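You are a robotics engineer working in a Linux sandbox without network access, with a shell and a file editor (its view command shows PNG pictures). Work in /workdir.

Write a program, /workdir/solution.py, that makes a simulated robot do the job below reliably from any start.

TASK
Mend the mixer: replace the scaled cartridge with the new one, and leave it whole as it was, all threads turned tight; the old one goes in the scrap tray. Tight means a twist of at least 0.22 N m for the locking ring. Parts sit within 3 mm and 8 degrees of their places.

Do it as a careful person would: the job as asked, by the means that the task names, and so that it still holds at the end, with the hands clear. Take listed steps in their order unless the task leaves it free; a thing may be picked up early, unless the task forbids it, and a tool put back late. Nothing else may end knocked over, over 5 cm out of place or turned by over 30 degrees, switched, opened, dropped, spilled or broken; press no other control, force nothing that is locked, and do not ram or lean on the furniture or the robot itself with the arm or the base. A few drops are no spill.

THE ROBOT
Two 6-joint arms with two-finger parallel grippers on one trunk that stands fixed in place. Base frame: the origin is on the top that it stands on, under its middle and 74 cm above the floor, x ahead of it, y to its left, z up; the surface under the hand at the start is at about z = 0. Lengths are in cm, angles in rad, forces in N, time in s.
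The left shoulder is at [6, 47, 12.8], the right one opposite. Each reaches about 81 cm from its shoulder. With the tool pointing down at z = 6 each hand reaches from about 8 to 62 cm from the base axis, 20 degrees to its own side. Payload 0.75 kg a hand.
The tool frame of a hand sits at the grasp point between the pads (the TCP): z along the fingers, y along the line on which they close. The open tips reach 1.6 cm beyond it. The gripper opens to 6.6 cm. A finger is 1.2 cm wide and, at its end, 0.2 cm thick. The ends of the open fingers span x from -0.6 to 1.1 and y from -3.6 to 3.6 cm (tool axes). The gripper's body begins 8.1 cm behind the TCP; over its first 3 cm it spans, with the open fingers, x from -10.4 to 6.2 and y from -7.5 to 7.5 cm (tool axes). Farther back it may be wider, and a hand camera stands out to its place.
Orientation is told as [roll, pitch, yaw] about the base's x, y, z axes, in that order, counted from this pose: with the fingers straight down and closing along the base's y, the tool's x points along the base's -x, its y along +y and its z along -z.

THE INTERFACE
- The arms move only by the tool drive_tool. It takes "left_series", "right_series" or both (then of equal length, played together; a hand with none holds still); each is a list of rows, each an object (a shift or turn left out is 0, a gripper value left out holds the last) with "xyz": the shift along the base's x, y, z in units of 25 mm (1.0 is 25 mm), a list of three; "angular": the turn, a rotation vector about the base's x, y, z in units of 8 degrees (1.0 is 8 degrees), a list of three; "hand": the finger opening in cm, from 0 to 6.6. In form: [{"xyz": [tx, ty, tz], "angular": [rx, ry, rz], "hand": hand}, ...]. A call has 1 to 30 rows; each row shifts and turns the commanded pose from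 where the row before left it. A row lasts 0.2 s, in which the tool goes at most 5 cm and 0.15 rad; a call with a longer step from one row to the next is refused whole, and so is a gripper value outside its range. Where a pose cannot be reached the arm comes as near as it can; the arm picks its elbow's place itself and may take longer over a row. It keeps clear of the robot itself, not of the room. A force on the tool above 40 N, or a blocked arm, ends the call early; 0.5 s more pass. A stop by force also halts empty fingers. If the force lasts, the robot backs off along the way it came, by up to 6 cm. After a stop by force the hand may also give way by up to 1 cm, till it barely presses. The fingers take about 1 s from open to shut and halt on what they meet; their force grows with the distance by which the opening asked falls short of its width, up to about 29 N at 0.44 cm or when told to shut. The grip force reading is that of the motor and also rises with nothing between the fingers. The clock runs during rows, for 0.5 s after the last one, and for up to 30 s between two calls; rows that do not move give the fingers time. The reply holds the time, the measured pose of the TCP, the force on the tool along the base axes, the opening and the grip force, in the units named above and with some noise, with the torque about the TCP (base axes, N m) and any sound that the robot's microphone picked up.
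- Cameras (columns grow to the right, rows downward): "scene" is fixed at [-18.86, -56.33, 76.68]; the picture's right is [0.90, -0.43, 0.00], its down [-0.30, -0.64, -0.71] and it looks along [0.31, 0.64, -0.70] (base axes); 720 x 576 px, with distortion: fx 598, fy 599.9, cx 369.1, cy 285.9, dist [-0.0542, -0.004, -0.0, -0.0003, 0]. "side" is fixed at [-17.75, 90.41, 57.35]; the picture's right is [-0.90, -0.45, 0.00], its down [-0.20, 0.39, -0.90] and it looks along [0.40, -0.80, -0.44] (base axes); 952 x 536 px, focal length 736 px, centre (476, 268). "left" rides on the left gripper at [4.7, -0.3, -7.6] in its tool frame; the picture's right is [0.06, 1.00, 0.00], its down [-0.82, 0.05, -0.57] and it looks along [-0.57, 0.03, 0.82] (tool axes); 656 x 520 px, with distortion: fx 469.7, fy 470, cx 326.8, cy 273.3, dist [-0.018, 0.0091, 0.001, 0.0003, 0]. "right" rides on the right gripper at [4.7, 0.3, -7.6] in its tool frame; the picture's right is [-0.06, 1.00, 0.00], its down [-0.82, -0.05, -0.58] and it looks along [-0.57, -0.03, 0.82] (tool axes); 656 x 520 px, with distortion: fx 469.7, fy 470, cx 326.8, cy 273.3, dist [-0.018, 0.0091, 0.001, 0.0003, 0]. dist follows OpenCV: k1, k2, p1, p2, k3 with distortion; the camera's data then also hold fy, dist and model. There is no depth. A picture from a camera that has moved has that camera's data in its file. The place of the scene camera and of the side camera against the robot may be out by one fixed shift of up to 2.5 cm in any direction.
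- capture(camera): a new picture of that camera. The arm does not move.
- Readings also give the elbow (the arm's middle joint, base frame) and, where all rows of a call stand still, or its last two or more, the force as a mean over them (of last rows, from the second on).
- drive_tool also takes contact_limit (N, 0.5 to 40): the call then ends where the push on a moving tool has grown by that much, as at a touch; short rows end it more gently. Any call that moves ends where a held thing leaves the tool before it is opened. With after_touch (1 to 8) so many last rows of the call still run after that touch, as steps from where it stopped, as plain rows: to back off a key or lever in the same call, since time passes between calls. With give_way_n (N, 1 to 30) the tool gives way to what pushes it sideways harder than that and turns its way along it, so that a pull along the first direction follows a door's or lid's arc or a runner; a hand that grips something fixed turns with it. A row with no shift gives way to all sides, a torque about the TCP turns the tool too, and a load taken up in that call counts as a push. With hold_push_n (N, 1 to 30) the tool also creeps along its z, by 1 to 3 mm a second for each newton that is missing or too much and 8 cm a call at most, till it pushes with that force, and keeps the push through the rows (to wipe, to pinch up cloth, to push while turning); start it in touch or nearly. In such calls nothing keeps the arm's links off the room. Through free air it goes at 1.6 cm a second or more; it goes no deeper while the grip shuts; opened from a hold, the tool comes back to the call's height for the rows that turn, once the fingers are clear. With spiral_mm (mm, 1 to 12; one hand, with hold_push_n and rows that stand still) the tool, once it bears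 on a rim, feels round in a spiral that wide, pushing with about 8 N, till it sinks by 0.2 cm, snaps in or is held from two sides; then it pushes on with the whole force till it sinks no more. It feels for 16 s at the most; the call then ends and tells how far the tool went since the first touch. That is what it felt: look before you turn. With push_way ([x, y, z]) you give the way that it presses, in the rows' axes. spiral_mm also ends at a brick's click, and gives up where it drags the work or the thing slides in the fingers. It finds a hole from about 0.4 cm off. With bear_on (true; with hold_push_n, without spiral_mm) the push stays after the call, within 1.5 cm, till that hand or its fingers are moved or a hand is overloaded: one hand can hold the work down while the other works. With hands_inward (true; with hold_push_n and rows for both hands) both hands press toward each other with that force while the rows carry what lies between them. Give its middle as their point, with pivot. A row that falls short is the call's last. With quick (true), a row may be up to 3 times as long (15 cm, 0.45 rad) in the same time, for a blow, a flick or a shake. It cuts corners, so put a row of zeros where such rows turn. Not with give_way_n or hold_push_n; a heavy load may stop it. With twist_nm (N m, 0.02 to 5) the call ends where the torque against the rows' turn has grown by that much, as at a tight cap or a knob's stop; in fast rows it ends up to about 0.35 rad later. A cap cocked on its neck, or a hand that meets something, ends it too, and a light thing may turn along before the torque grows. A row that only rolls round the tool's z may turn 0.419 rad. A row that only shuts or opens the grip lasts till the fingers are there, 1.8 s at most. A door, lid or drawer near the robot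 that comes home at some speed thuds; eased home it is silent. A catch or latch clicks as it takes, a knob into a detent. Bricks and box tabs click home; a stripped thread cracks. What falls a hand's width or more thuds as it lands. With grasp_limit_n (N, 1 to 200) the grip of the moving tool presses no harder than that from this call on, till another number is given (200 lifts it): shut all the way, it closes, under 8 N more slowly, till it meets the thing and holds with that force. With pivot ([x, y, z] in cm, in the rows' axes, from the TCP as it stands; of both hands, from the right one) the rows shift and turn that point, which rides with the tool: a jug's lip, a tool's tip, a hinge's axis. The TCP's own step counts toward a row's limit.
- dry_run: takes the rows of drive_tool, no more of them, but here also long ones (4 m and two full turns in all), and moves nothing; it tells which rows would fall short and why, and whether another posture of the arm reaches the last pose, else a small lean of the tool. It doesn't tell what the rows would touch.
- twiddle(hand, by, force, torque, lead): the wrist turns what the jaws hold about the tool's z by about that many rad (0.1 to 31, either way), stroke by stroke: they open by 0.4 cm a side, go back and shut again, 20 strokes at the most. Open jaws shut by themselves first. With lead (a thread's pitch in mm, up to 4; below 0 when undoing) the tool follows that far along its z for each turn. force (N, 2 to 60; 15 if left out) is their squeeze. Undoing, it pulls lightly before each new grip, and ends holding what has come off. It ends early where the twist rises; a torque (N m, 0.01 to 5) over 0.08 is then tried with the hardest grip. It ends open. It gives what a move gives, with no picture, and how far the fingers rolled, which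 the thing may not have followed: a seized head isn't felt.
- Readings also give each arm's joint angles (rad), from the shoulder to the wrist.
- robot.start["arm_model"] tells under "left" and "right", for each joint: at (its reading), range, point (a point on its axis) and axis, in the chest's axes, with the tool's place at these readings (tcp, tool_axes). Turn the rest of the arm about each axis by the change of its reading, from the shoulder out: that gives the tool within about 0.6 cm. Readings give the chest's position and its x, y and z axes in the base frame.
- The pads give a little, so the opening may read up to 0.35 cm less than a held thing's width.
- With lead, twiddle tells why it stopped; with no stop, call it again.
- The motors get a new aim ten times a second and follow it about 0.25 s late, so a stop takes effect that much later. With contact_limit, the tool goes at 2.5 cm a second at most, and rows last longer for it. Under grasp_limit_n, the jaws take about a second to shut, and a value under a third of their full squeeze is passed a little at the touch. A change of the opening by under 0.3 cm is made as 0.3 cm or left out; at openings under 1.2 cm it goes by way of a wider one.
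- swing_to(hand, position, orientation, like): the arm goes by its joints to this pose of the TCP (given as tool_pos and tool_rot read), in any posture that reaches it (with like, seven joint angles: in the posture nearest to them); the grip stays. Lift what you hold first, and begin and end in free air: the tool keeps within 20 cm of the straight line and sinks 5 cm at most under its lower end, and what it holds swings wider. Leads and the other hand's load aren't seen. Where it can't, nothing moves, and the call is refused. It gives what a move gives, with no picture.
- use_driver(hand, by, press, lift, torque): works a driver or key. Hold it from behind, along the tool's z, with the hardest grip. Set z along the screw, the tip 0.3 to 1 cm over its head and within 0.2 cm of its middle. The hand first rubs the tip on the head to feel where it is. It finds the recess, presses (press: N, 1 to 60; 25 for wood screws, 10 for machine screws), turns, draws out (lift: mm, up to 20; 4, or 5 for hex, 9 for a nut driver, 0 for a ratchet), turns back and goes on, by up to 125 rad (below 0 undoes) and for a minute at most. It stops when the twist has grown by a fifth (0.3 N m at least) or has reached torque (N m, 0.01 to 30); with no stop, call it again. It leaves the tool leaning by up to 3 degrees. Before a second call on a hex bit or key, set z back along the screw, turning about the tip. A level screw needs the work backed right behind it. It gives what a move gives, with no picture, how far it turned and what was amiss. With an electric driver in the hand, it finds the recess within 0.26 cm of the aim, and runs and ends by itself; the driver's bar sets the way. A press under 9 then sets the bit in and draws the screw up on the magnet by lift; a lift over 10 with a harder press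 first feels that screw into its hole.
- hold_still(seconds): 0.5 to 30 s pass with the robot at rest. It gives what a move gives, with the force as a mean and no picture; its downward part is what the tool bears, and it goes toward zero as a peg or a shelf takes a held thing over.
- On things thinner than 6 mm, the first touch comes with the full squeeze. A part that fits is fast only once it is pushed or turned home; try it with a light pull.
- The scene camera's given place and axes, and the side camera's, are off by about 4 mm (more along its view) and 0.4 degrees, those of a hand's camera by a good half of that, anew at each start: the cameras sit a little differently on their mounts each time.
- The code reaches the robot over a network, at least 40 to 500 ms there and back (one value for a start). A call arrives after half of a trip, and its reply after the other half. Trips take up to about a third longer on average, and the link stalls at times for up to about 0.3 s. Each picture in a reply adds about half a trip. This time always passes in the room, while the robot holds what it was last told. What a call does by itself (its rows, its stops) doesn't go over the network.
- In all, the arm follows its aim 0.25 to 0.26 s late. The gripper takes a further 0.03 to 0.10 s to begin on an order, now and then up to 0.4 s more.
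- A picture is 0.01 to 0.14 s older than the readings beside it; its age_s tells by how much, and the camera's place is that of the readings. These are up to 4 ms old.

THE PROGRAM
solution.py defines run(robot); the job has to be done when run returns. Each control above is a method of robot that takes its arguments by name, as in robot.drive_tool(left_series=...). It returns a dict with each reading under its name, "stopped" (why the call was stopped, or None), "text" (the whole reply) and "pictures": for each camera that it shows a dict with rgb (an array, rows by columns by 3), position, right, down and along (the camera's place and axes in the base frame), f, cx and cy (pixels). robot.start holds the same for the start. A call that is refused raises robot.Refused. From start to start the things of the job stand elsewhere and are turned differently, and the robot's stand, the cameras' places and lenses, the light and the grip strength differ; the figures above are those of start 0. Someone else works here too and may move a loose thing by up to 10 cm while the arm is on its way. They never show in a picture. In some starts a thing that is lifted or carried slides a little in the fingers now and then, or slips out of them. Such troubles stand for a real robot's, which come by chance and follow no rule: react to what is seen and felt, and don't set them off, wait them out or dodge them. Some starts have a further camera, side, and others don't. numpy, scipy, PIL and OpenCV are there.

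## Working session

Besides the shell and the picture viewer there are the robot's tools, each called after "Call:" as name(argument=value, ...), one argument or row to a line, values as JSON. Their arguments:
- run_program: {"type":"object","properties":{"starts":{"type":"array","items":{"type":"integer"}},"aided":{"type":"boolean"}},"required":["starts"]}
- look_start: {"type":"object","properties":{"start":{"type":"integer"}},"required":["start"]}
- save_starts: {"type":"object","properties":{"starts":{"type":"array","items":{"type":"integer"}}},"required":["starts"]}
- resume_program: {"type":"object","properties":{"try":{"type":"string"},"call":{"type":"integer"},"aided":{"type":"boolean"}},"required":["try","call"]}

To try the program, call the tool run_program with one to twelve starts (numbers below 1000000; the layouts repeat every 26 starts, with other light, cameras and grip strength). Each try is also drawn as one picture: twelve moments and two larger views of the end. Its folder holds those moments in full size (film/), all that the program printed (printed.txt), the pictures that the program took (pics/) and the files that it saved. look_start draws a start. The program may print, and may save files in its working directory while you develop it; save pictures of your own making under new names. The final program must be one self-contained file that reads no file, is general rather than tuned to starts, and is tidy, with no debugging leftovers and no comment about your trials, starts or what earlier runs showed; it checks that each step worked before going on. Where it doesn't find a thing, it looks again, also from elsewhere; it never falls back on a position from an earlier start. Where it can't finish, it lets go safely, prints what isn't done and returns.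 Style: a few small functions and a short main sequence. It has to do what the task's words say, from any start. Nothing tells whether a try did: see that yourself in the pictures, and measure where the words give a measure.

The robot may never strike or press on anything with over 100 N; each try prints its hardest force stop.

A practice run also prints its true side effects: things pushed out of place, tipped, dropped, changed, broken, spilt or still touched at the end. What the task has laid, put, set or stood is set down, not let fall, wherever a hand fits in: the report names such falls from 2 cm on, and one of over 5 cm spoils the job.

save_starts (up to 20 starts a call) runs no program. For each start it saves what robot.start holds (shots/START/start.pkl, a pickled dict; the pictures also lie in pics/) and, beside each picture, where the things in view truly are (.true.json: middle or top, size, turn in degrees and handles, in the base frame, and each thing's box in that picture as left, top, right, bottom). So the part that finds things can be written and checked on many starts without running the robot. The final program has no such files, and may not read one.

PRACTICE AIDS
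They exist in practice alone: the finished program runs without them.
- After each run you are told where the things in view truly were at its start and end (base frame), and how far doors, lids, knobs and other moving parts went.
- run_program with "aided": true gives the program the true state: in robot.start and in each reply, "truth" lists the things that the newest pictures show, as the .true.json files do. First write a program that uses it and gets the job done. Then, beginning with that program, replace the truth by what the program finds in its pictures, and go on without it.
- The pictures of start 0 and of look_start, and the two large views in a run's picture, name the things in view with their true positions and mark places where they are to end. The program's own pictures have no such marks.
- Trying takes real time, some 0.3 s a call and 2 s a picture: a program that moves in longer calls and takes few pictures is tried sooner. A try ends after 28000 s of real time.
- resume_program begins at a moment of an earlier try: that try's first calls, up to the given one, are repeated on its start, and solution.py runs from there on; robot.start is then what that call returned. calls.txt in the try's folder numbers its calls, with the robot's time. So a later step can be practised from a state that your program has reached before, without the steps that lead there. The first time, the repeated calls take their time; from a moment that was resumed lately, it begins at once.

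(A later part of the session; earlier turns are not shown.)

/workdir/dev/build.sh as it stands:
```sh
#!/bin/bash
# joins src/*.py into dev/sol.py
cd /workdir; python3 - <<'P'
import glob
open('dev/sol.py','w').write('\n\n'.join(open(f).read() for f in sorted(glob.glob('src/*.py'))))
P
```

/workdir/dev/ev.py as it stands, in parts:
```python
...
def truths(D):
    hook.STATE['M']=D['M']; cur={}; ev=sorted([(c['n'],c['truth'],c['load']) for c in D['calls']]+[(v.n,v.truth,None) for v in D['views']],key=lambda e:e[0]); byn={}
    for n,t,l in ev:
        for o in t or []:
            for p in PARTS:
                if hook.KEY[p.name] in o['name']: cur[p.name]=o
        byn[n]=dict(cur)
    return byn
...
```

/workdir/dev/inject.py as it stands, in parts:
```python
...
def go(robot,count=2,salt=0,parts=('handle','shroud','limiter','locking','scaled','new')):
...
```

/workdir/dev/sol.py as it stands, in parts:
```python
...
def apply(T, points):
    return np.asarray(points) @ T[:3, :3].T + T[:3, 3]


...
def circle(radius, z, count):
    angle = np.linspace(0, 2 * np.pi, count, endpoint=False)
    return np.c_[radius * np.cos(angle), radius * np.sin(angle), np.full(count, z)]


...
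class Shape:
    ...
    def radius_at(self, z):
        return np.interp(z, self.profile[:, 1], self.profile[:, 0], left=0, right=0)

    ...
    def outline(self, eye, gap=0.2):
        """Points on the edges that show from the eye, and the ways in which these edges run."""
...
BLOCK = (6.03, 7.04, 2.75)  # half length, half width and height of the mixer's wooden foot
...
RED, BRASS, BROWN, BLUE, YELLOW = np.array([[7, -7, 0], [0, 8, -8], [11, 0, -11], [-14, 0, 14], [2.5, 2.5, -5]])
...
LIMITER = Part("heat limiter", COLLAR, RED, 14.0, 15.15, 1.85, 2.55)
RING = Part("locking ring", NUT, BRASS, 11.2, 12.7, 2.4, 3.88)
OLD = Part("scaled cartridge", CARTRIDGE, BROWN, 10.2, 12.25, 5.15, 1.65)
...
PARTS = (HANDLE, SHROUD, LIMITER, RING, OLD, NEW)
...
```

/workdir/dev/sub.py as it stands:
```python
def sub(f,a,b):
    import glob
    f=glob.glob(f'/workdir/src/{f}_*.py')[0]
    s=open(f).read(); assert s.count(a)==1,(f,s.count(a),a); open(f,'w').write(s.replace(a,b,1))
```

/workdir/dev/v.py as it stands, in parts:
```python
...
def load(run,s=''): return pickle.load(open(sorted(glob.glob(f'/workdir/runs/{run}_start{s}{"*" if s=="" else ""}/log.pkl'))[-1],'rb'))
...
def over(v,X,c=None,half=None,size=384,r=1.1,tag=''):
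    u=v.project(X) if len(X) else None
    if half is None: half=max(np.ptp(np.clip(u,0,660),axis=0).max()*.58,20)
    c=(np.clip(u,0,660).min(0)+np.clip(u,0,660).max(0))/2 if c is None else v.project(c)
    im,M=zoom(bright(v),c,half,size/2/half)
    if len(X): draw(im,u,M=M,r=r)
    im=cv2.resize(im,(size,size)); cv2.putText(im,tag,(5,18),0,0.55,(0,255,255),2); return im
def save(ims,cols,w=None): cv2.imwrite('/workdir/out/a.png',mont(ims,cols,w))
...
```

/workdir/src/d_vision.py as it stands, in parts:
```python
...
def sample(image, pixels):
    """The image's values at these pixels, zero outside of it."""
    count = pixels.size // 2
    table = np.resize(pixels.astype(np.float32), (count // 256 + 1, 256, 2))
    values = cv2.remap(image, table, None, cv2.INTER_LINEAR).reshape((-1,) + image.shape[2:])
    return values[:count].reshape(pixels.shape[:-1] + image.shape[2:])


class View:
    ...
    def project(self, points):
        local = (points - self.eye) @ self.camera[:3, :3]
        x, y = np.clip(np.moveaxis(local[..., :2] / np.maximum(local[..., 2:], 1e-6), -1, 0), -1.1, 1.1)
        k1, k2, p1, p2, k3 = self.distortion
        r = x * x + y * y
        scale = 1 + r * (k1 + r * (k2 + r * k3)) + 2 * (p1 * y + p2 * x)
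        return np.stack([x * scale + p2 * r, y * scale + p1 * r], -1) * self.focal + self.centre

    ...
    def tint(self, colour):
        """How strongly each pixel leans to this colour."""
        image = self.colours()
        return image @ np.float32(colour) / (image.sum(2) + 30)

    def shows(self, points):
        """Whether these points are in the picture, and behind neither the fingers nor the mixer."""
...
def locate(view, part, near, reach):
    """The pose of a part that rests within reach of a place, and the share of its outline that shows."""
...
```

```bash
cd /workdir && cat dev/hook.py dev/inject.py dev/col.py dev/v.py dev/s.sh dev/o.sh; ls; ls tries 2>/dev/null | tail -5
```

```text
"""dev logging around sol.py"""
import sys,pickle,time,traceback,inspect,numpy as np,cv2
import sol
from sol import *
np.set_printoptions(precision=2,suppress=True,linewidth=200)
VIEWS=[];CALLS=[];STATE={};FITS=[];LAST={}
KEY={'handle':'handle','shroud':'shroud','heat limiter':'limiter','locking ring':'locking','scaled cartridge':'scaled','new cartridge':'new'}
def where():
    f=sys._getframe(2); names=[]
    while f:
        if f.f_code.co_filename.endswith(('sol.py','solution.py')) and f.f_code.co_name not in('run','drive','read','look','<genexpr>','<module>','<listcomp>','<lambda>','insist'): names.append(f.f_code.co_name)
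        f=f.f_back
    return '>'.join(names[::-1])
def true_pose(o):
    n=o['name']; M=STATE['M']
    return pose(np.array(o['centre'])-M,UP*np.radians(o['yaw']+90))@pose([3 if 'handle' in n else .15 if 'cartridge' in n else 0,0,-o['size'][2]/2])
def short(o):
    T=true_pose(o); return f"{o['name'].split()[-1] if 'cartr' not in o['name'] else o['name'][:3]} {T[:3,3]} yaw={wrapped(yaw_of(T))*57.3:.0f} tilt={o.get('tilt')}"
def note(truth):
    if not truth: return
    STATE['truth']=truth
    if 'M' not in STATE:
        o=[o for o in truth if 'shroud' in o['name']]
        if not o: return
        STATE['M']=np.array(o[0]['centre'])*[1,1,0]
    out=[]
    for o in truth:
        if any(k in o['name'] for k in list(KEY.values())+['tray']):
            s=short(o)
            if LAST.get(o['name'])!=s: out.append(s)
            LAST[o['name']]=s
    return ' | '.join(out)
def install(robot,verbose=True):
    sys.stdout=open('out.txt','w',buffering=1); STATE['t0']=time.time()
    print(note(robot.start.get('truth')))
    read,look=Arm.read,Arm.look
    def read2(self,r):
        load=self.load
        try: read(self,r)
        finally:
          if hasattr(self,'aim'):
            STATE['n']=STATE.get('n',0)+1; STATE[self.side]=self
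            T=self.tool; w=where(); tr=note(r.get('truth'))
            CALLS.append(dict(n=STATE['n'],side=self.side,t=r['t'],q=self.q,aim=self.aim,F=self.force,T=np.array(r[self.side+'_torque']),w=self.opening,where=w,stopped=r['stopped'],tool=T,truth=r.get('truth'),load=load and load.name,held=self.held))
            extra={k:str(v)[:300] for k,v in r.items() if k in('stopped','heard') and v}; odd=[l for l in r['text'].split('\n') if any(x in l for x in('short','reach','clear','could'))]; extra.update({'odd':odd} if odd else {})
            foot=f" foot={(T@self.held)[:3,3]}" if load else ''
            if verbose: print(f"#{STATE['n']} {self.side[0]} {r['t']:.0f} {w} p={T[:3,3]} tilt={np.degrees(T[:2,2]).round(1)} yaw={np.degrees(yaw_of(T)):.0f} F={self.force} Tz={self.twist} w={self.opening}{foot}",extra or '',('T: '+tr) if tr else '')
    def look2(self):
        cap=self.robot.capture; got={}
        class P:
            def capture(_,**k): got.update(cap(**k)); return got
        robot=self.robot; self.robot=P()
        try: v=look(self)
        finally: self.robot=robot
        STATE['n']=STATE.get('n',0)+1
        v.tag=where(); v.truth=got.get('truth'); v.opening=self.opening; v.n=STATE['n']; v.i=len(VIEWS); VIEWS.append(v); tr=note(v.truth)
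        if verbose: print(f"#{STATE['n']} VIEW {len(VIEWS)-1} {v.tag}",('T: '+tr) if tr else '')
        return v
    Arm.read,Arm.look=read2,look2
    Arm.__getstate__=lambda s:{k:v for k,v in s.__dict__.items() if k not in('robot','reply','load')}
    def wrap(name):
        f=getattr(sol,name)
        def g(*a,**k):
            STATE['depth']=STATE.get('depth',0)+1
            try: r=f(*a,**k)
            finally: STATE['depth']-=1
            if not STATE['depth']:
                if name in('refine','locate'):
                    shape=a[1].shape if name=='locate' else a[1]; T=r[0]
                    FITS.append(dict(view=a[0].i,shape=shape,T=T,score=r[1],kind=name,prior=a[2] if name=='refine' else a[1].pose,part=a[1].name if name=='locate' else None))
                    print(f'   {name} {a[1].name[-7:] if name=="locate" else ""} v{a[0].i} {T[:3,3]} yaw={np.degrees(yaw_of(T)):.1f} tilt={np.degrees(T[:2,2]).round(1)} up={T[2,2]:.1f} score={r[1]:.2f}')
                elif name=='lug_pose': print('   lug',None if r is None else np.degrees(yaw_of(r)))
                elif name=='calibrate': print('   calibrate',r,np.degrees(a[0].error[:6]),a[0].error[6:])
                else: print('  ',name,r)
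            return r
        setattr(sol,name,g)
    for n in('refine','locate','lug_pose','calibrate','best_grasp'): wrap(n)
    init=Bench.__init__
    def init2(self,*a): init(self,*a); STATE['bench']=self
    Bench.__init__=init2
def dump(**k):
    for v in VIEWS: v.rgb=None if 0 else v.rgb
    pickle.dump(dict(views=VIEWS,calls=CALLS,fits=FITS,L=STATE.get('left'),R=STATE.get('right'),bench=STATE.get('bench'),M=STATE.get('M'),parts=[(p.pose,None) for p in PARTS],**k),open('log.pkl','wb'))
    print('END real',round(time.time()-STATE['t0']),'calls',STATE.get('n'))
def go(robot,f):
    install(robot)
    try: f(robot)
    except BaseException: traceback.print_exc(file=sys.stdout)
    finally: dump(start=robot.start.get('truth'))
"""practice only: lets parts fall at chosen moments"""
import sys, numpy as np, hook, sol
class Dropper:
    def __init__(s,robot,plan,seed):
        s.r=robot; s.plan=list(plan); s.rng=np.random.default_rng(seed); s.count={}; s.start=robot.start; s.Refused=robot.Refused
    def __getattr__(s,k): return getattr(s.r,k)
    def drive_tool(s,**k):
        side='left' if 'left_series' in k else 'right'; key=side+'_series'; arm=hook.STATE.get(side); rows=k[key]
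        names=[]; f=sys._getframe(1)
        while f: names.append(f.f_code.co_name); f=f.f_back
        if arm and arm.load:
            for p in s.plan:
                part,where,n=p
                if part in arm.load.name and all(w in names for w in where.split('+')):
                    s.count[p]=s.count.get(p,0)+1
                    if s.count[p]>=n:
                        s.plan.remove(p); i=s.rng.integers(len(rows)); rows=[dict(r) for r in rows[:i+3]]; rows[i]['hand']=arm.load.width+0.8
                        print('DROP',p,'row',i,'of',len(k[key]))
                        s.r.drive_tool(**{key:rows}); r=s.r.drive_tool(**{key:[{'hand':0}]})
                        try: r=s.r.swing_to(hand=side,position=r[side+'_tool_pos'],orientation=r[side+'_tool_rot'])
                        except s.Refused: pass
                        r['stopped']='stopped in row 1 (practice drop): the held thing left the tool'; return r
        return s.r.drive_tool(**k)
def go(robot,count=2,salt=0,parts=('handle','shroud','limiter','locking','scaled','new')):
    seed=int(abs(sum(robot.start['left_tool_pos'])+sum(robot.start['right_tool_pos']))*100)+salt
    rng=np.random.default_rng(seed); plan=[]
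    for part in rng.choice(parts,count,replace=count>len(parts)):
        options=[('take+lift',rng.integers(2,4)),('set_down+travel',1),('set_down+travel',1),('put_on+travel',1),('put_on+travel',1),('put_on+descend',rng.integers(1,4))]
        options=options[:3] if part=='scaled' else options[3:] if part=='new' else options
        w,n=options[rng.integers(len(options))]; plan.append((str(part),w,int(n)))
    hook.go(Dropper(robot,plan,seed),lambda r:(print('NOTE plan',plan),sol.run(r)))
from ev import *
R=collections.defaultdict(list)
for run,s in eval(sys.argv[1]):
    D=load(run,s); tr=truths(D)
    for f in D['fits']:
        if f['kind']!='locate' or f['score']<.6: continue
        v=D['views'][f['view']]; p=[p for p in PARTS if p.name==f['part']][0]; o=tr[v.n].get(p.name)
        if not o: continue
        mid=apply(f['T'],p.shape.middle)-(apply(f['T'],[3,0,0])-f['T'][:3,3] if p is HANDLE else 0)
        good=norm(mid-(np.array(o['centre'])-D['M']))<1.5
        body=[circle(0.85*p.shape.radius_at(z),z,12) for z in p.shape.height*np.array([0.3,0.45,0.6])]; px=v.project(apply(f['T'],body))
        own=1 if p.colour is None else (sample(v.tint(p.colour),px)>1).mean(); y=(sample(v.tint(BRASS),px)>1.5).mean()
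        R[p.name,good].append((own,y,f['score'],colour_fits(v,p,f['T']),'closely' in v.tag or 'look_at' in v.tag))
for k in sorted(R):
    a=np.array(R[k],float); c=a[(a[:,3]>0)&(a[:,4]>0)]
    print(k,len(a),'pass',int(a[:,3].sum()),'own min',np.sort(a[:,0])[:3],'yellow',np.sort(a[:,1])[::-1 if k[1] else 1][:3],'close shares',np.sort(c[:,2])[::1 if k[1] else -1][:6])
import sys,pickle,glob; sys.path.insert(0,'/workdir/dev')
import sol; from sol import *
from mont import mont
from vis import zoom,draw
np.set_printoptions(precision=2,suppress=True,linewidth=200)
def load(run,s=''): return pickle.load(open(sorted(glob.glob(f'/workdir/runs/{run}_start{s}{"*" if s=="" else ""}/log.pkl'))[-1],'rb'))
def bright(v): return np.clip((v.rgb/255.)**.7*280,0,255).astype(np.uint8)
def pic(v,tag=''):
    im=bright(v)[...,::-1].copy(); cv2.putText(im,tag,(5,22),0,0.7,(0,255,255),2); return im
def over(v,X,c=None,half=None,size=384,r=1.1,tag=''):
    u=v.project(X) if len(X) else None
    if half is None: half=max(np.ptp(np.clip(u,0,660),axis=0).max()*.58,20)
    c=(np.clip(u,0,660).min(0)+np.clip(u,0,660).max(0))/2 if c is None else v.project(c)
    im,M=zoom(bright(v),c,half,size/2/half)
    if len(X): draw(im,u,M=M,r=r)
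    im=cv2.resize(im,(size,size)); cv2.putText(im,tag,(5,18),0,0.55,(0,255,255),2); return im
def save(ims,cols,w=None): cv2.imwrite('/workdir/out/a.png',mont(ims,cols,w))
if __name__=='__main__':
    V=load(sys.argv[1],sys.argv[2])['views']; cols,w=int(sys.argv[3]),int(sys.argv[4]); sel=sys.argv[5:]
    save([pic(v,f'{i} {v.tag[-40:]}') for i,v in enumerate(V) if not sel or str(i) in sel or any(not s.isdigit() and s in v.tag for s in sel)],cols,w or None)
#!/bin/bash
# s.sh RUN [START]: one line per step + troubles
for d in /workdir/runs/$1_start${2:-*}; do echo "== $(basename $d)"; python3 - $d/out.txt <<'P'
import sys,re
n='';last=None;out=[]
for l in open(sys.argv[1]):
    m=re.match(r'#(\d+) (\S+) (\d+) (\w+)(>(\w+))?',l)
    if m:
        n=m.group(1)
        if 'stopped' in l and 'twist' not in l and 'torque' not in l: out.append(f"#{n} {m.group(4)}>{m.group(6)} "+re.search(r"'stopped': '(.{0,110})",l).group(1)[17:])
        if 'crack' in l: out.append(f'#{n} CRACK')
    elif re.match(r'Once|Stopped|The mixer|On with|END|Traceback|\w+Error|sol\.|DROP|NOTE',l): out.append(f'#{n} '+l.strip()[:170])
prev=None;c=0
for o in out:
    k=o.split(' ',1)[1]
    if k==prev: print(' '+o.split(' ')[0],end='')
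    else: print(('\n' if prev else '')+'  '+o,end='')
    prev=k
print()
P
done
#!/bin/bash
# o.sh RUN START [from to]: compact log
f=/workdir/runs/$1_start$2/out.txt
sed -E -e 's/  +/ /g; s/\[ /[/g; s/ \]/]/g; s/ tilt=None//g; s/>(move|grip)//; s/([a-z_]+>)+([a-z_]+>[a-z_]+ )/\2/; s/np.float64//g; s/tilt=/t/g; s/yaw=/y/g; s/ p=/ /; s/score=/s/' $f | grep -vE '^ *(File|~|\^|try:|Traceback|self\.|raise)' | awk -v a=${3:-0} -v b=${4:-99999} '/^#/{n=substr($1,2)+0} n>=a&&n<=b' | cut -c1-${W:-330}
dev
out
pics
runs
shots
solution.py
src
src_v1
src_v2
start0
```

```bash
cd /workdir && cat dev/ev.py dev/sub.py; dev/s.sh 025 3; W=220 dev/o.sh 025 3 | grep -n "DROP\|locate\|scaled\|sca " | tail -60
```

```text
# close-view evaluation: refine from truth; negatives on the mixer
from v import *
import hook,collections
def truths(D):
    hook.STATE['M']=D['M']; cur={}; ev=sorted([(c['n'],c['truth'],c['load']) for c in D['calls']]+[(v.n,v.truth,None) for v in D['views']],key=lambda e:e[0]); byn={}
    for n,t,l in ev:
        for o in t or []:
            for p in PARTS:
                if hook.KEY[p.name] in o['name']: cur[p.name]=o
        byn[n]=dict(cur)
    return byn
if __name__=='__main__':
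  R=collections.defaultdict(list)
  for run,s in eval(sys.argv[1]):
    D=load(run,s); tr=truths(D); cnt=collections.Counter()
    for f in D['fits']:
        v=D['views'][f['view']]
        if not any(k in v.tag for k in('search>look_at','reach_for','check_hold','find_lug')) or 'guesses' in v.tag: continue
        ps=[p for p in PARTS if abs(p.shape.height-f['shape'].height)<.12 and p.name in tr[v.n]]
        if not ps: continue
        p=min(ps,key=lambda p:norm(hook.true_pose(tr[v.n][p.name])[:3,3]-f['T'][:3,3])); o=tr[v.n][p.name]; T=hook.true_pose(o)
        if (o.get('tilt') or 0)>4 or norm(T[:3,3]-f['T'][:3,3])>1.5: continue
        kind='hand' if 'check_hold' in v.tag else 'mixer' if T[2,3]>9 else 'table'
        cnt[p.name,kind]+=1
        if cnt[p.name,kind]>3: continue
        G=pose([.08,-.08,.1])@T
        F,sh=refine(v,p.shape,G,0.2,0.3,0.02)
        R[p.name[-7:]+p.name[0],kind].append((*(F-T)[:3,3],np.degrees(np.arccos(min(1,F[2,2]))),np.degrees(wrapped(yaw_of(F)-yaw_of(T))),sh))
        if kind=='mixer' and cnt[p.name,kind]==1:
            for q in PARTS[:4]:
                if q.seat+q.shape.height>p.seat+p.shape.height+.1 or (q is SHROUD and p is not HANDLE and p is not SHROUD) or (q is not p and p.shape is CARTRIDGE):
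                    R[q.name[-7:],'NEG'].append((0,0,0,0,0,max((lambda r:r[1]*(r[0][2,3]>q.seat-.4))(refine(v,q.shape,pose(UP*z),0.3,0.5,0.15,0.3)) for z in np.arange(q.seat,17))))
  for k in sorted(R):
    a=np.array(R[k]); print(k,len(a),*(('mean',a.mean(0)[:5],'sd',a.std(0)[:5]) if k[1]!='NEG' else ()),'share',np.sort(a[:,5])[::-1 if k[1]=='NEG' else 1][:4],np.median(a[:,5]).round(2))
def sub(f,a,b):
    import glob
    f=glob.glob(f'/workdir/src/{f}_*.py')[0]
    s=open(f).read(); assert s.count(a)==1,(f,s.count(a),a); open(f,'w').write(s.replace(a,b,1))
== 025_start3
  # NOTE plan [('scaled', 'take+lift', 3), ('new', 'put_on+descend', 3)]
  #265 DROP ('scaled', 'take+lift', 3) row 0 of 1
  #266 scrap>take (practice drop): the held thing left the tool'} T: sca [-0.05  0.1  10.2 ] yaw=0 tilt=3
  #266 Once more, as the scaled cartridge has slipped out of the fingers.
  #311 Once more, as the fingers missed the scaled cartridge. #345 #377
  #429 Once more, as the scaled cartridge is no longer there. #452
  #552 Once more, as the fingers missed the scaled cartridge.
  #622 Stopped, as the scaled cartridge is nowhere to be seen. Not done: scrap the scaled cartridge, refit the new cartridge, refit the locking ring, refit the heat limiter, ref
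  #623 END real 999 calls 623
576: locate rtridge v99 [-1.47 13.88 -0.05] y173.1 t[0.1 0.5] up=1.0 s0.83
577: locate rtridge v100 [-1.96 13.59 -0.01] y151.9 t[-0.2 0.] up=1.0 s0.84
578: locate rtridge v101 [-1.72 13.06 -0.02] y161.0 t[-0. -0.3] up=1.0 s0.85
581: locate rtridge v102 [-1.83 14.14 -0.1] y102.8 t[-0.1 0.2] up=1.0 s0.65
584: locate rtridge v103 [-2.08 13.22 -0.04] y111.8 t[-0.2 -0.1] up=1.0 s0.76
589: locate rtridge v104 [2.26 8.43 1.25] y-166.7 t[-55.8 -13.2] up=0.0 s0.56
590: locate rtridge v105 [11.93 31.61 1.24] y93.4 t[-3.5 57.2] up=0.0 s0.53
594: locate rtridge v106 [-1.08 8.53 1.26] y-12.3 t[56. -12.2] up=0.0 s0.52
597: locate rtridge v107 [-0.71 8.16 -0.02] y100.2 t[-0.1 -0.4] up=1.0 s0.43
603: locate rtridge v108 [-1.99 15.14 1.3] y-45.8 t[39.9 -41.2] up=-0.0 s0.61
604: locate rtridge v109 [19.01 27.77 0.03] y163.3 t[0. 0.2] up=1.0 s0.47
607: locate rtridge v110 [-1.56 14.39 -0.02] y129.0 t[-0.1 0.3] up=1.0 s0.66
610: locate rtridge v111 [-1.98 13.19 -0.03] y133.2 t[-0.3 -0.] up=1.0 s0.78
618: locate rtridge v112 [-3.58 11.04 1.27] y48.8 t[37.7 43.1] up=-0.0 s0.33
619: locate rtridge v113 [-1.3 -29.77 1.18] y17.4 t[55.4 14.5] up=0.0 s0.55
620: locate rtridge v114 [-6.86 -5.66 3.95] y-6.2 t[57.1 -5.1] up=0.0 s0.51
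624: locate rtridge v115 [-0.38 -29.47 1.29] y6.5 t[56.9 6.9] up=-0.0 s0.56
627: locate rtridge v116 [0.78 -28.55 1.1] y-106.4 t[-14.8 -55.3] up=0.0 s0.58
631: locate rtridge v117 [-5.6 -6.52 4.28] y28.2 t[-0.9 57.2] up=-0.1 s0.49
634: locate rtridge v118 [-5.46 -6.96 4.13] y88.0 t[0.1 57.3] up=-0.0 s0.47
644: locate rtridge v119 [6.47 -0.8 4.05] y178.9 t[-57.3 1.1] up=0.0 s0.54
645: locate rtridge v120 [0.88 -29.11 -0.03] y171.8 t[0.1 0.] up=1.0 s0.64
646: locate rtridge v121 [15. 7.3 1.15] y142.3 t[-47.2 32.4] up=0.1 s0.45
647: locate rtridge v122 [6.01 -0.83 3.96] y-173.7 t[-57. -0.8] up=0.1 s0.52
650: locate rtridge v123 [6.05 -0.4 4.12] y-13.0 t[-57.3 -0.1] up=0.0 s0.48
653: locate rtridge v124 [6.4 -0.83 4.09] y178.3 t[-57.3 1.5] up=-0.0 s0.52
657: locate rtridge v125 [-0.41 -29.54 1.25] y7.9 t[56.7 8.3] up=-0.0 s0.56
660: locate rtridge v126 [0.91 -28.5 1.26] y-106.8 t[-16.9 -54.7] up=-0.0 s0.59
693:Once more, as the fingers missed the scaled cartridge.
700: locate rtridge v130 [-1.61 14.36 -0.] y132.9 t[-0. 0.1] up=1.0 s0.69
709: locate rtridge v131 [-0.83 13.24 -0.01] y-149.4 t[0. -0.] up=1.0 s0.83
710: locate rtridge v132 [-1.35 13.86 -0.06] y150.7 t[0.3 0.3] up=1.0 s0.85
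711: locate rtridge v133 [-1.95 13.57 -0.] y126.7 t[-0.2 -0.] up=1.0 s0.75
712: locate rtridge v134 [-1.59 13.04 -0.04] y165.8 t[0. -0.3] up=1.0 s0.83
715: locate rtridge v135 [-1.78 14.12 -0.11] y-162.5 t[-0. 0.3] up=1.0 s0.65
718: locate rtridge v136 [-2.06 13.25 -0.04] y-151.5 t[-0.3 -0.] up=1.0 s0.78
728: locate rtridge v137 [1.08 8.25 1.3] y-169.4 t[-56.3 -10.7] up=-0.0 s0.53
729: locate rtridge v138 [-0.57 12.85 -0.31] y133.9 t[0.1 -0.3] up=1.0 s0.00
730: locate rtridge v139 [30.99 21.79 1.39] y103.1 t[-11.5 56.1] up=-0.0 s0.47
731: locate rtridge v140 [-1.24 12.22 1.21] y57.9 t[30.4 48.5] up=0.0 s0.56
735: locate rtridge v141 [-1.21 8.35 1.21] y-2.2 t[57.3 -1.7] up=0.0 s0.53
738: locate rtridge v142 [-0.82 8.13 -0.04] y-179.4 t[-0.1 -0.2] up=1.0 s0.36
741: locate rtridge v143 [-1.62 14.51 -0.02] y-173.2 t[-0. 0.1] up=1.0 s0.68
751: locate rtridge v144 [-27.1 -1.38 0.] y158.8 t[0. 0.] up=1.0 s0.16
752: locate rtridge v145 [-22.68 -22.86 1.27] y-152.0 t[-50.6 -26.9] up=-0.0 s0.43
753: locate rtridge v146 [2.97 -3.3 4.11] y-85.3 t[5.6 -57.] up=0.0 s0.53
754: locate rtridge v147 [-6.16 17.58 1.28] y-179.9 t[-57.3 -0.6] up=0.0 s0.45
757: locate rtridge v148 [4.21 -6.58 3.97] y90.5 t[-1.2 57.3] up=0.0 s0.49
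760: locate rtridge v149 [4.22 -7.68 1.7] y-12.8 t[-56. 7.1] up=-0.2 s0.61
770: locate rtridge v150 [1.18 -8.02 -0.02] y-155.1 t[0. 0.2] up=1.0 s0.51
771: locate rtridge v151 [0.86 -29.2 -0.05] y172.5 t[0.1 0.] up=1.0 s0.63
772: locate rtridge v152 [18.37 3.76 -0.02] y-150.8 t[0. -0.1] up=1.0 s0.35
773: locate rtridge v153 [7.27 5.77 1.25] y-96.1 t[-5.5 -57.] up=0.0 s0.53
777: locate rtridge v154 [-2.28 -8.36 1.24] y7.2 t[56. 11.9] up=-0.0 s0.51
780: locate rtridge v155 [1.72 -8.21 1.15] y175.3 t[-57.1 4.7] up=0.0 s0.59
783: locate rtridge v156 [1.19 -28.39 1.41] y-94.2 t[-12.5 -55.9] up=-0.0 s0.57
786: locate rtridge v157 [0.87 -28.48 1.4] y-105.0 t[-17.2 -54.5] up=-0.1 s0.59
790: locate rtridge v158 [7.4 6.95 1.17] y-97.6 t[-6.9 -56.9] up=0.0 s0.52
793: locate rtridge v159 [7.28 6.83 1.3] y-102.0 t[-12.1 -56.] up=-0.0 s0.56
794:Stopped, as the scaled cartridge is nowhere to be seen. Not done: scrap the scaled cartridge, refit the new cartridge, refit the locking ring, refit the heat limiter, refit the shroud, refit the handle
```

```bash
cd /workdir && cat > dev/t1.py <<'E'
from ev import *
D=load('025',3); tr=truths(D); B=D['bench']
for p,(T,_) in zip(PARTS,D['parts']): p.pose=T; print(p.name,T[:3,3], (np.array(tr[max(tr)][p.name]['centre'])-D['M']))
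ims=[]
for v in D['views']:
    o=tr[v.n].get('scaled cartridge')
    if not o: continue
    c=np.array(o['centre'])-D['M']
    if c[2]<3 and v.shows(c[None])[0]:
        T,s=locate(v,OLD,c,3)
        print(v.i,v.tag[-40:],c,norm(v.eye-c).round(1),apply(T,OLD.shape.middle),round(s,2))
        ims.append(over(v,apply(T,OLD.shape.outline(apply(inv(T),v.eye))[0]),c=c,half=90,size=256,tag=f'{v.i} {s:.2f}',r=.7))
save(ims[:20],5)
E
cd dev && python3 t1.py
```

```text
handle [13.43  7.54 -0.01] [11.2  9.6  1.2]
shroud [13.58 -1.5  -0.2 ] [13.5 -1.5  2.2]
heat limiter [-1.55 13.56  0.03] [-1.6 13.5  0.5]
locking ring [20.83  4.61  0.  ] [20.7  4.6  1.4]
scaled cartridge [-0.57 12.85 -0.31] [-10.3  18.6   1.4]
new cartridge [ 5.65 -9.38 -0.03] [ 5.6 -9.4  3.3]
47 scrap>search>look_round>look_from [-10.3  18.6   1.4] 39.6 [-8.45 17.34  1.39] 0.54
68 scrap>search>look_round>look_from [-10.3  18.6   1.4] 39.9 [-9.41 18.08  1.24] 0.59
77 scrap>search>look_round>look_from [-10.3  18.6   1.4] 50.0 [-7.65 18.28  1.26] 0.56
89 scrap>search>look_round>look_from [-10.3  18.6   1.4] 34.5 [-9.55 18.51  1.24] 0.76
90 scrap>search>look_round>look_from [-10.3  18.6   1.4] 33.0 [-9.55 18.52  1.22] 0.74
92 scrap>search>look_round>look_from [-10.3  18.6   1.4] 34.0 [-9.55 18.43  1.19] 0.76
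98 scrap>search>look_round>look_from [-10.3  18.6   1.4] 34.1 [-9.53 18.51  1.23] 0.76
99 scrap>search>look_round>look_from [-10.3  18.6   1.4] 33.1 [-9.57 18.51  1.33] 0.7
101 scrap>search>look_round>look_from [-10.3  18.6   1.4] 33.9 [-9.54 18.38  1.28] 0.77
108 scrap>search>look_round>look_from [-10.3  18.6   1.4] 40.8 [-9.43 18.46  1.26] 0.67
119 scrap>search>look_round>look_from [-10.3  18.6   1.4] 45.4 [-9.39 17.91  1.23] 0.69
127 scrap>take>reach_for [-10.3  18.6   1.4] 21.8 [-9.49 18.42  1.24] 0.76
128 scrap>take>reach_for [-10.3  18.6   1.4] 20.0 [-9.43 18.38  1.35] 0.74
131 scrap>search>look_round>look_from [-10.3  18.6   1.4] 34.7 [-9.51 18.51  1.21] 0.76
134 scrap>search>look_round>look_from [-10.3  18.6   1.4] 34.1 [-9.54 18.47  1.16] 0.76
137 scrap>search>look_round>look_from [-10.3  18.6   1.4] 46.7 [-9.13 18.32  1.29] 0.77
150 scrap>search>look_round>look_from [-10.3  18.6   1.4] 46.5 [-9.31 17.87  1.23] 0.7
```

View /workdir/out/a.png

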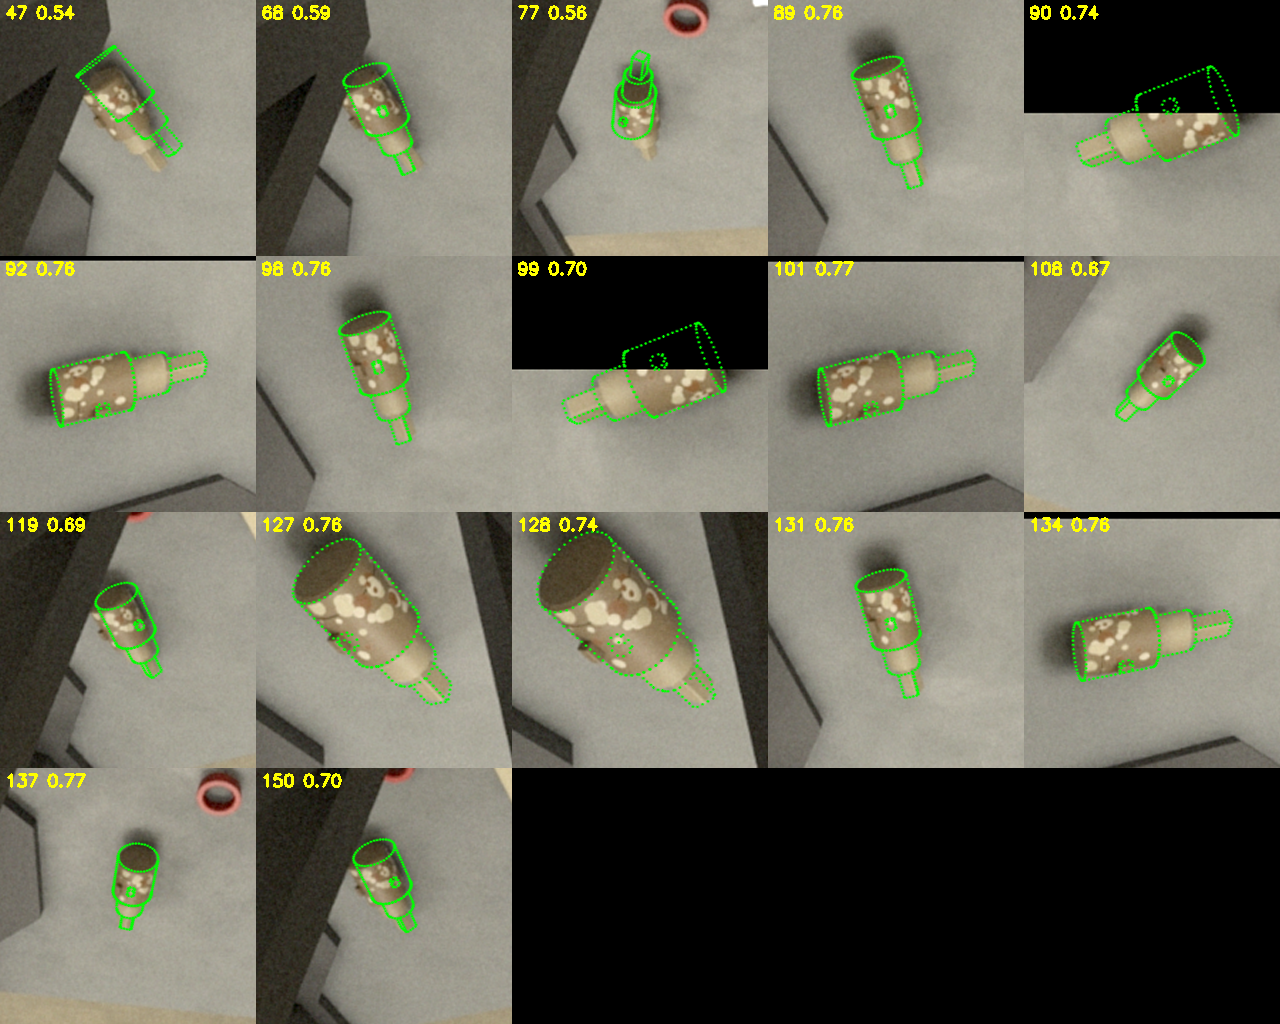

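```bash
cd /workdir/dev && cat > t2.py <<'E'
from ev import *
R=collections.defaultdict(list)
for run,s in [('024',1),('024',18),('024',11),('024',2),('025',3),('025',4),('025',6),('025',8),('025',9),('025',10)]:
    D=load(run,s); tr=truths(D)
    for f in D['fits']:
        if f['kind']!='locate' or f['score']<.6: continue
        v=D['views'][f['view']]; p=[p for p in PARTS if p.name==f['part']][0]; o=tr[v.n].get(p.name)
        if not o: continue
        mid=apply(f['T'],p.shape.middle)-(apply(f['T'],[3,0,0])-f['T'][:3,3] if p is HANDLE else 0)
        good=norm(mid-(np.array(o['centre'])-D['M']))<1.5
        body=[circle(0.85*p.shape.radius_at(z),z,12) for z in p.shape.height*np.array([0.3,0.45,0.6])]; px=v.project(apply(f['T'],body))
        R[p.name,good].append([(sample(v.tint(c),px)>1.5).mean() for c in (RED,BRASS,BLUE)])
for k in sorted(R):
    a=np.array(R[k],float); print(k,len(a),'max',a.max(0),'90%',np.percentile(a,90,axis=0),'min',a.min(0))
E
python3 t2.py
```

```text
('handle', np.False_) 2 max [0. 0. 0.] 90% [0. 0. 0.] min [0. 0. 0.]
('handle', np.True_) 44 max [0.   0.   0.03] 90% [0.   0.   0.03] min [0. 0. 0.]
('heat limiter', np.True_) 48 max [1. 0. 0.] 90% [1. 0. 0.] min [0.75 0.   0.  ]
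('locking ring', np.False_) 1 max [0.   0.06 0.  ] 90% [0.   0.06 0.  ] min [0.   0.06 0.  ]
('locking ring', np.True_) 49 max [0.33 1.   0.  ] 90% [0. 1. 0.] min [0.   0.44 0.  ]
('new cartridge', np.False_) 6 max [0.   0.   0.89] 90% [0.   0.   0.82] min [0.   0.   0.31]
('new cartridge', np.True_) 97 max [0.   0.   0.83] 90% [0.   0.   0.72] min [0.   0.   0.22]
('scaled cartridge', np.False_) 51 max [1. 1. 0.] 90% [0.92 1.   0.  ] min [0. 0. 0.]
('scaled cartridge', np.True_) 39 max [0.   0.14 0.  ] 90% [0.   0.03 0.  ] min [0. 0. 0.]
('shroud', np.True_) 36 max [0.19 0.   0.  ] 90% [0.19 0.   0.  ] min [0. 0. 0.]
```

```bash
cd /workdir/dev && python3 - <<'E'
from sub import sub
sub('d','''    places[(abs(places) < BLOCK).all(1), 2] = BLOCK[2]
''','''    outside = (abs(places) - BLOCK)[:, :2].max(1)
    places[outside < 0, 2] = BLOCK[2]
''')
sub('d','''    likely &= cdist(middles, [other.middle for other in PARTS if other is not part]).min(1) > 2
''','''    likely &= (abs(outside) > 0.9) & (cdist(places, [other.middle * [1, 1, 0] for other in PARTS if other is not part]).min(1) > 2)
''')
sub('d','''    """Whether the part's own colour shows in this pose, and not that of the brass socket or the tray."""''','''    """Whether the part's own colour shows in this pose, and not that of the limiter, the brass socket or the tray."""''')
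sub('d','''    return own and (part is RING or (sample(view.tint(BRASS), pixels) > 1.5).mean() < 0.25)
''','''    foreign = [(sample(view.tint(colour), pixels) > 1.5).mean() for colour in (RED, BRASS) if colour is not part.colour]
    return own and max(foreign) < 0.3
''')
E
./build.sh; cd /workdir/dev; python3 - <<'E'
from ev import *
D=load('025',3); tr=truths(D); B=D['bench']
for p,(T,_) in zip(PARTS,D['parts']): p.pose=T
print(RED is LIMITER.colour, BRASS is RING.colour)
for i in (89,92,98,99,100,101,102,103,110,111,131,133):
    v=D['views'][i]; T,s=locate(v,OLD,np.array([-3,12,0]),25); print(i,apply(T,OLD.shape.middle),round(s,2))
E
```

```text
True True
89 [-9.55 18.5   1.25] 0.76
92 [-9.59 18.41  1.23] 0.74
98 [-9.53 18.5   1.25] 0.76
99 [-1.    8.39  1.22] 0.55
100 [4.34 5.02 3.99] 0.45
101 [-9.58 18.39  1.23] 0.76
102 [ 4.24 -2.21  4.02] 0.51
103 [-7.48 17.26  2.45] 0.58
110 [2.62 1.32 4.19] 0.51
111 [0.33 8.05 1.29] 0.48
131 [-9.5  18.51  1.22] 0.76
133 [4.41 4.58 4.14] 0.41
```

```bash
cd /workdir && cat > solution.py <<'E'
import sys; sys.path.insert(0,'/workdir/dev')
import inject
def run(robot): inject.go(robot, 2, 1)
E
```

```text
(no output)
```

Call:
run_program(
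  starts=[12,14,17,19,15,3],
  aided=true,
)

```text
start 12: the program ran to its end; ended at 1061 s after 663 calls; force stops 0; side effects: none; picture: runs/026_start12/film.png
truly, at the start (base frame, cm): new cartridge middle [11.2, 0.9, 3.3], turned 14.0 degrees; mixer shroud middle [16.0, 12.0, 13.0], turned -90.0 degrees; mixer handle middle [13.0, 12.0, 16.5], turned -90.0 degrees; scrap top [20.0, -23.0, 0.4], turned -94.0 degrees; mixer leaflet middle [41.7, 48.4, 13.3], turned -105.0 degrees; notebook middle [47.0, -36.0, 0.7], turned -82.0 degrees; scrap tray middle [20.0, -23.0, 1.4], turned -94.0 degrees
truly, at the end (base frame, cm): new cartridge middle [15.8, 12.0, 13.5], turned -89.0 degrees; mixer shroud middle [16.0, 12.0, 13.0], turned -87.0 degrees; mixer handle middle [13.0, 12.0, 16.5], turned -90.0 degrees; scaled cartridge middle [20.0, -22.8, 3.7], turned -30.0 degrees; scrap top [20.0, -23.0, 0.4], turned -94.0 degrees; scrap tray middle [20.0, -23.0, 1.4], turned -94.0 degrees; mixer leaflet middle [41.7, 48.4, 13.3], turned -105.0 degrees; notebook middle [47.0, -36.0, 0.7], turned -82.0 degrees; marker pen middle [49.0, -21.0, 0.9], turned -15.0 degrees

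start 14: the program ran to its end; ended at 1117 s after 705 calls; force stops 1, the hardest at 40 N; side effects: none; picture: runs/026_start14/film.png
truly, at the start (base frame, cm): new cartridge middle [17.7, -10.1, 3.3], turned 38.0 degrees; mixer shroud middle [16.0, 12.0, 13.0], turned -90.0 degrees; mixer handle middle [13.0, 12.0, 16.5], turned -90.0 degrees; scrap top [20.0, -23.0, 0.4], turned -94.0 degrees; mixer leaflet middle [33.1, 43.2, 13.3], turned -77.0 degrees; notebook middle [47.0, -36.0, 0.7], turned -82.0 degrees; scrap tray middle [20.0, -23.0, 1.4], turned -94.0 degrees
truly, at the end (base frame, cm): new cartridge middle [15.9, 12.0, 13.5], turned -89.0 degrees; mixer shroud middle [16.0, 12.0, 13.0], turned 128.0 degrees; mixer handle middle [13.0, 12.0, 16.5], turned -90.0 degrees; scaled cartridge middle [20.3, -22.6, 3.7], turned -31.0 degrees; scrap top [20.0, -23.0, 0.4], turned -94.0 degrees; scrap tray middle [20.0, -23.0, 1.4], turned -94.0 degrees; mixer leaflet middle [34.8, 43.8, 13.3], turned -74.0 degrees; notebook middle [47.0, -36.0, 0.7], turned -82.0 degrees

start 17: the program ran to its end; ended at 1159 s after 771 calls; force stops 0; side effects: none; picture: runs/026_start17/film.png
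truly, at the start (base frame, cm): new cartridge middle [18.6, -1.6, 3.3], turned 25.0 degrees; mixer shroud middle [16.0, 12.0, 13.0], turned -90.0 degrees; mixer handle middle [13.0, 12.0, 16.5], turned -90.0 degrees; scrap top [15.5, -16.5, 0.4], turned 168.0 degrees; mixer leaflet middle [35.8, 37.3, 13.3], turned -80.0 degrees; notebook middle [47.0, -36.0, 0.7], turned -82.0 degrees
truly, at the end (base frame, cm): new cartridge middle [15.8, 12.0, 13.5], turned -90.0 degrees; mixer shroud middle [16.0, 12.0, 13.0], turned -89.0 degrees; mixer handle middle [13.0, 12.0, 16.5], turned -90.0 degrees; scaled cartridge middle [15.3, -16.5, 3.7], turned -7.0 degrees; scrap top [15.5, -16.5, 0.4], turned 167.0 degrees; mixer leaflet middle [35.8, 37.3, 13.3], turned -80.0 degrees; scrap tray middle [15.5, -16.5, 1.4], turned 167.0 degrees; notebook middle [47.0, -36.0, 0.7], turned -82.0 degrees; marker pen middle [49.0, -21.0, 0.9], turned -15.0 degrees

start 19: the program ran to its end; ended at 971 s after 678 calls; force stops 0; side effects: none; picture: runs/026_start19/film.png
truly, at the start (base frame, cm): new cartridge middle [18.2, -10.5, 3.3], turned -121.0 degrees; mixer shroud middle [16.0, 2.0, 13.0], turned -90.0 degrees; mixer handle middle [13.0, 2.0, 16.5], turned -90.0 degrees; scrap top [17.4, -23.9, 0.4], turned 103.0 degrees; scrap tray middle [17.4, -23.9, 1.4], turned 103.0 degrees; mixer leaflet middle [35.2, 41.2, 13.3], turned -80.0 degrees; marker pen middle [49.0, -31.0, 0.9], turned -15.0 degrees
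truly, at the end (base frame, cm): new cartridge middle [15.8, 2.0, 13.5], turned -88.0 degrees; mixer shroud middle [16.0, 2.0, 13.0], turned -89.0 degrees; mixer handle middle [13.0, 2.0, 16.5], turned -90.0 degrees; scaled cartridge middle [17.3, -23.5, 3.7], turned -23.0 degrees; scrap top [17.4, -23.9, 0.4], turned 103.0 degrees; scrap tray middle [17.4, -23.9, 1.4], turned 103.0 degrees; mixer leaflet middle [35.2, 41.2, 13.3], turned -80.0 degrees

start 15: the program ran to its end; ended at 1198 s after 753 calls; force stops 1, the hardest at 42 N; side effects: none; picture: runs/026_start15/film.png
truly, at the start (base frame, cm): new cartridge middle [15.4, -0.5, 3.3], turned -81.0 degrees; mixer shroud middle [16.0, 12.0, 13.0], turned -90.0 degrees; mixer handle middle [13.0, 12.0, 16.5], turned -90.0 degrees; scrap top [11.7, -19.2, 0.4], turned -170.0 degrees; mixer leaflet middle [40.3, 32.8, 13.3], turned -99.0 degrees; notebook middle [47.0, -36.0, 0.7], turned -82.0 degrees
truly, at the end (base frame, cm): new cartridge middle [15.9, 12.0, 13.5], turned -88.0 degrees; heat limiter middle [25.1, 26.9, 0.5], turned 0.0 degrees; locking ring middle [16.0, 12.0, 12.6], turned 153.0 degrees; mixer shroud middle [26.5, 1.6, 2.2], turned -90.0 degrees; mixer handle middle [12.4, 27.7, 1.2], turned -136.0 degrees; scaled cartridge middle [11.3, -19.3, 3.7], turned -2.0 degrees; scrap top [11.7, -19.2, 0.4], turned -170.0 degrees; mixer leaflet middle [46.8, 27.1, 13.3], turned -107.0 degrees; scrap tray middle [11.7, -19.2, 1.4], turned -170.0 degrees; notebook middle [47.0, -36.0, 0.7], turned -82.0 degrees; marker pen middle [49.0, -21.0, 0.9], turned -15.0 degrees

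start 3: the program ran to its end; ended at 750 s after 405 calls; force stops 0; side effects: none; picture: runs/026_start3/film.png
truly, at the start (base frame, cm): new cartridge middle [21.6, 2.6, 3.3], turned -23.0 degrees; mixer shroud middle [16.0, 12.0, 13.0], turned -90.0 degrees; mixer handle middle [13.0, 12.0, 16.5], turned -90.0 degrees; scrap top [20.0, -23.0, 0.4], turned -94.0 degrees; mixer leaflet middle [33.6, 51.7, 13.3], turned -73.0 degrees; notebook middle [47.0, -36.0, 0.7], turned -82.0 degrees; scrap tray middle [20.0, -23.0, 1.4], turned -94.0 degrees
truly, at the end (base frame, cm): new cartridge middle [17.6, 13.1, 13.8], turned -67.0 degrees; heat limiter middle [29.4, 10.5, 0.5], turned -106.0 degrees; locking ring middle [14.2, 25.7, 1.4], turned 0.0 degrees; mixer shroud middle [42.8, 2.8, 2.3], turned -95.0 degrees; mixer handle middle [27.2, 21.8, 1.2], turned -135.0 degrees; scaled cartridge middle [20.0, -23.2, 3.7], turned -31.0 degrees; scrap top [20.0, -23.0, 0.4], turned -94.0 degrees; scrap tray middle [20.0, -23.0, 1.4], turned -94.0 degrees; mixer leaflet middle [33.6, 51.7, 13.3], turned -73.0 degrees; notebook middle [47.0, -36.0, 0.7], turned -82.0 degrees
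```

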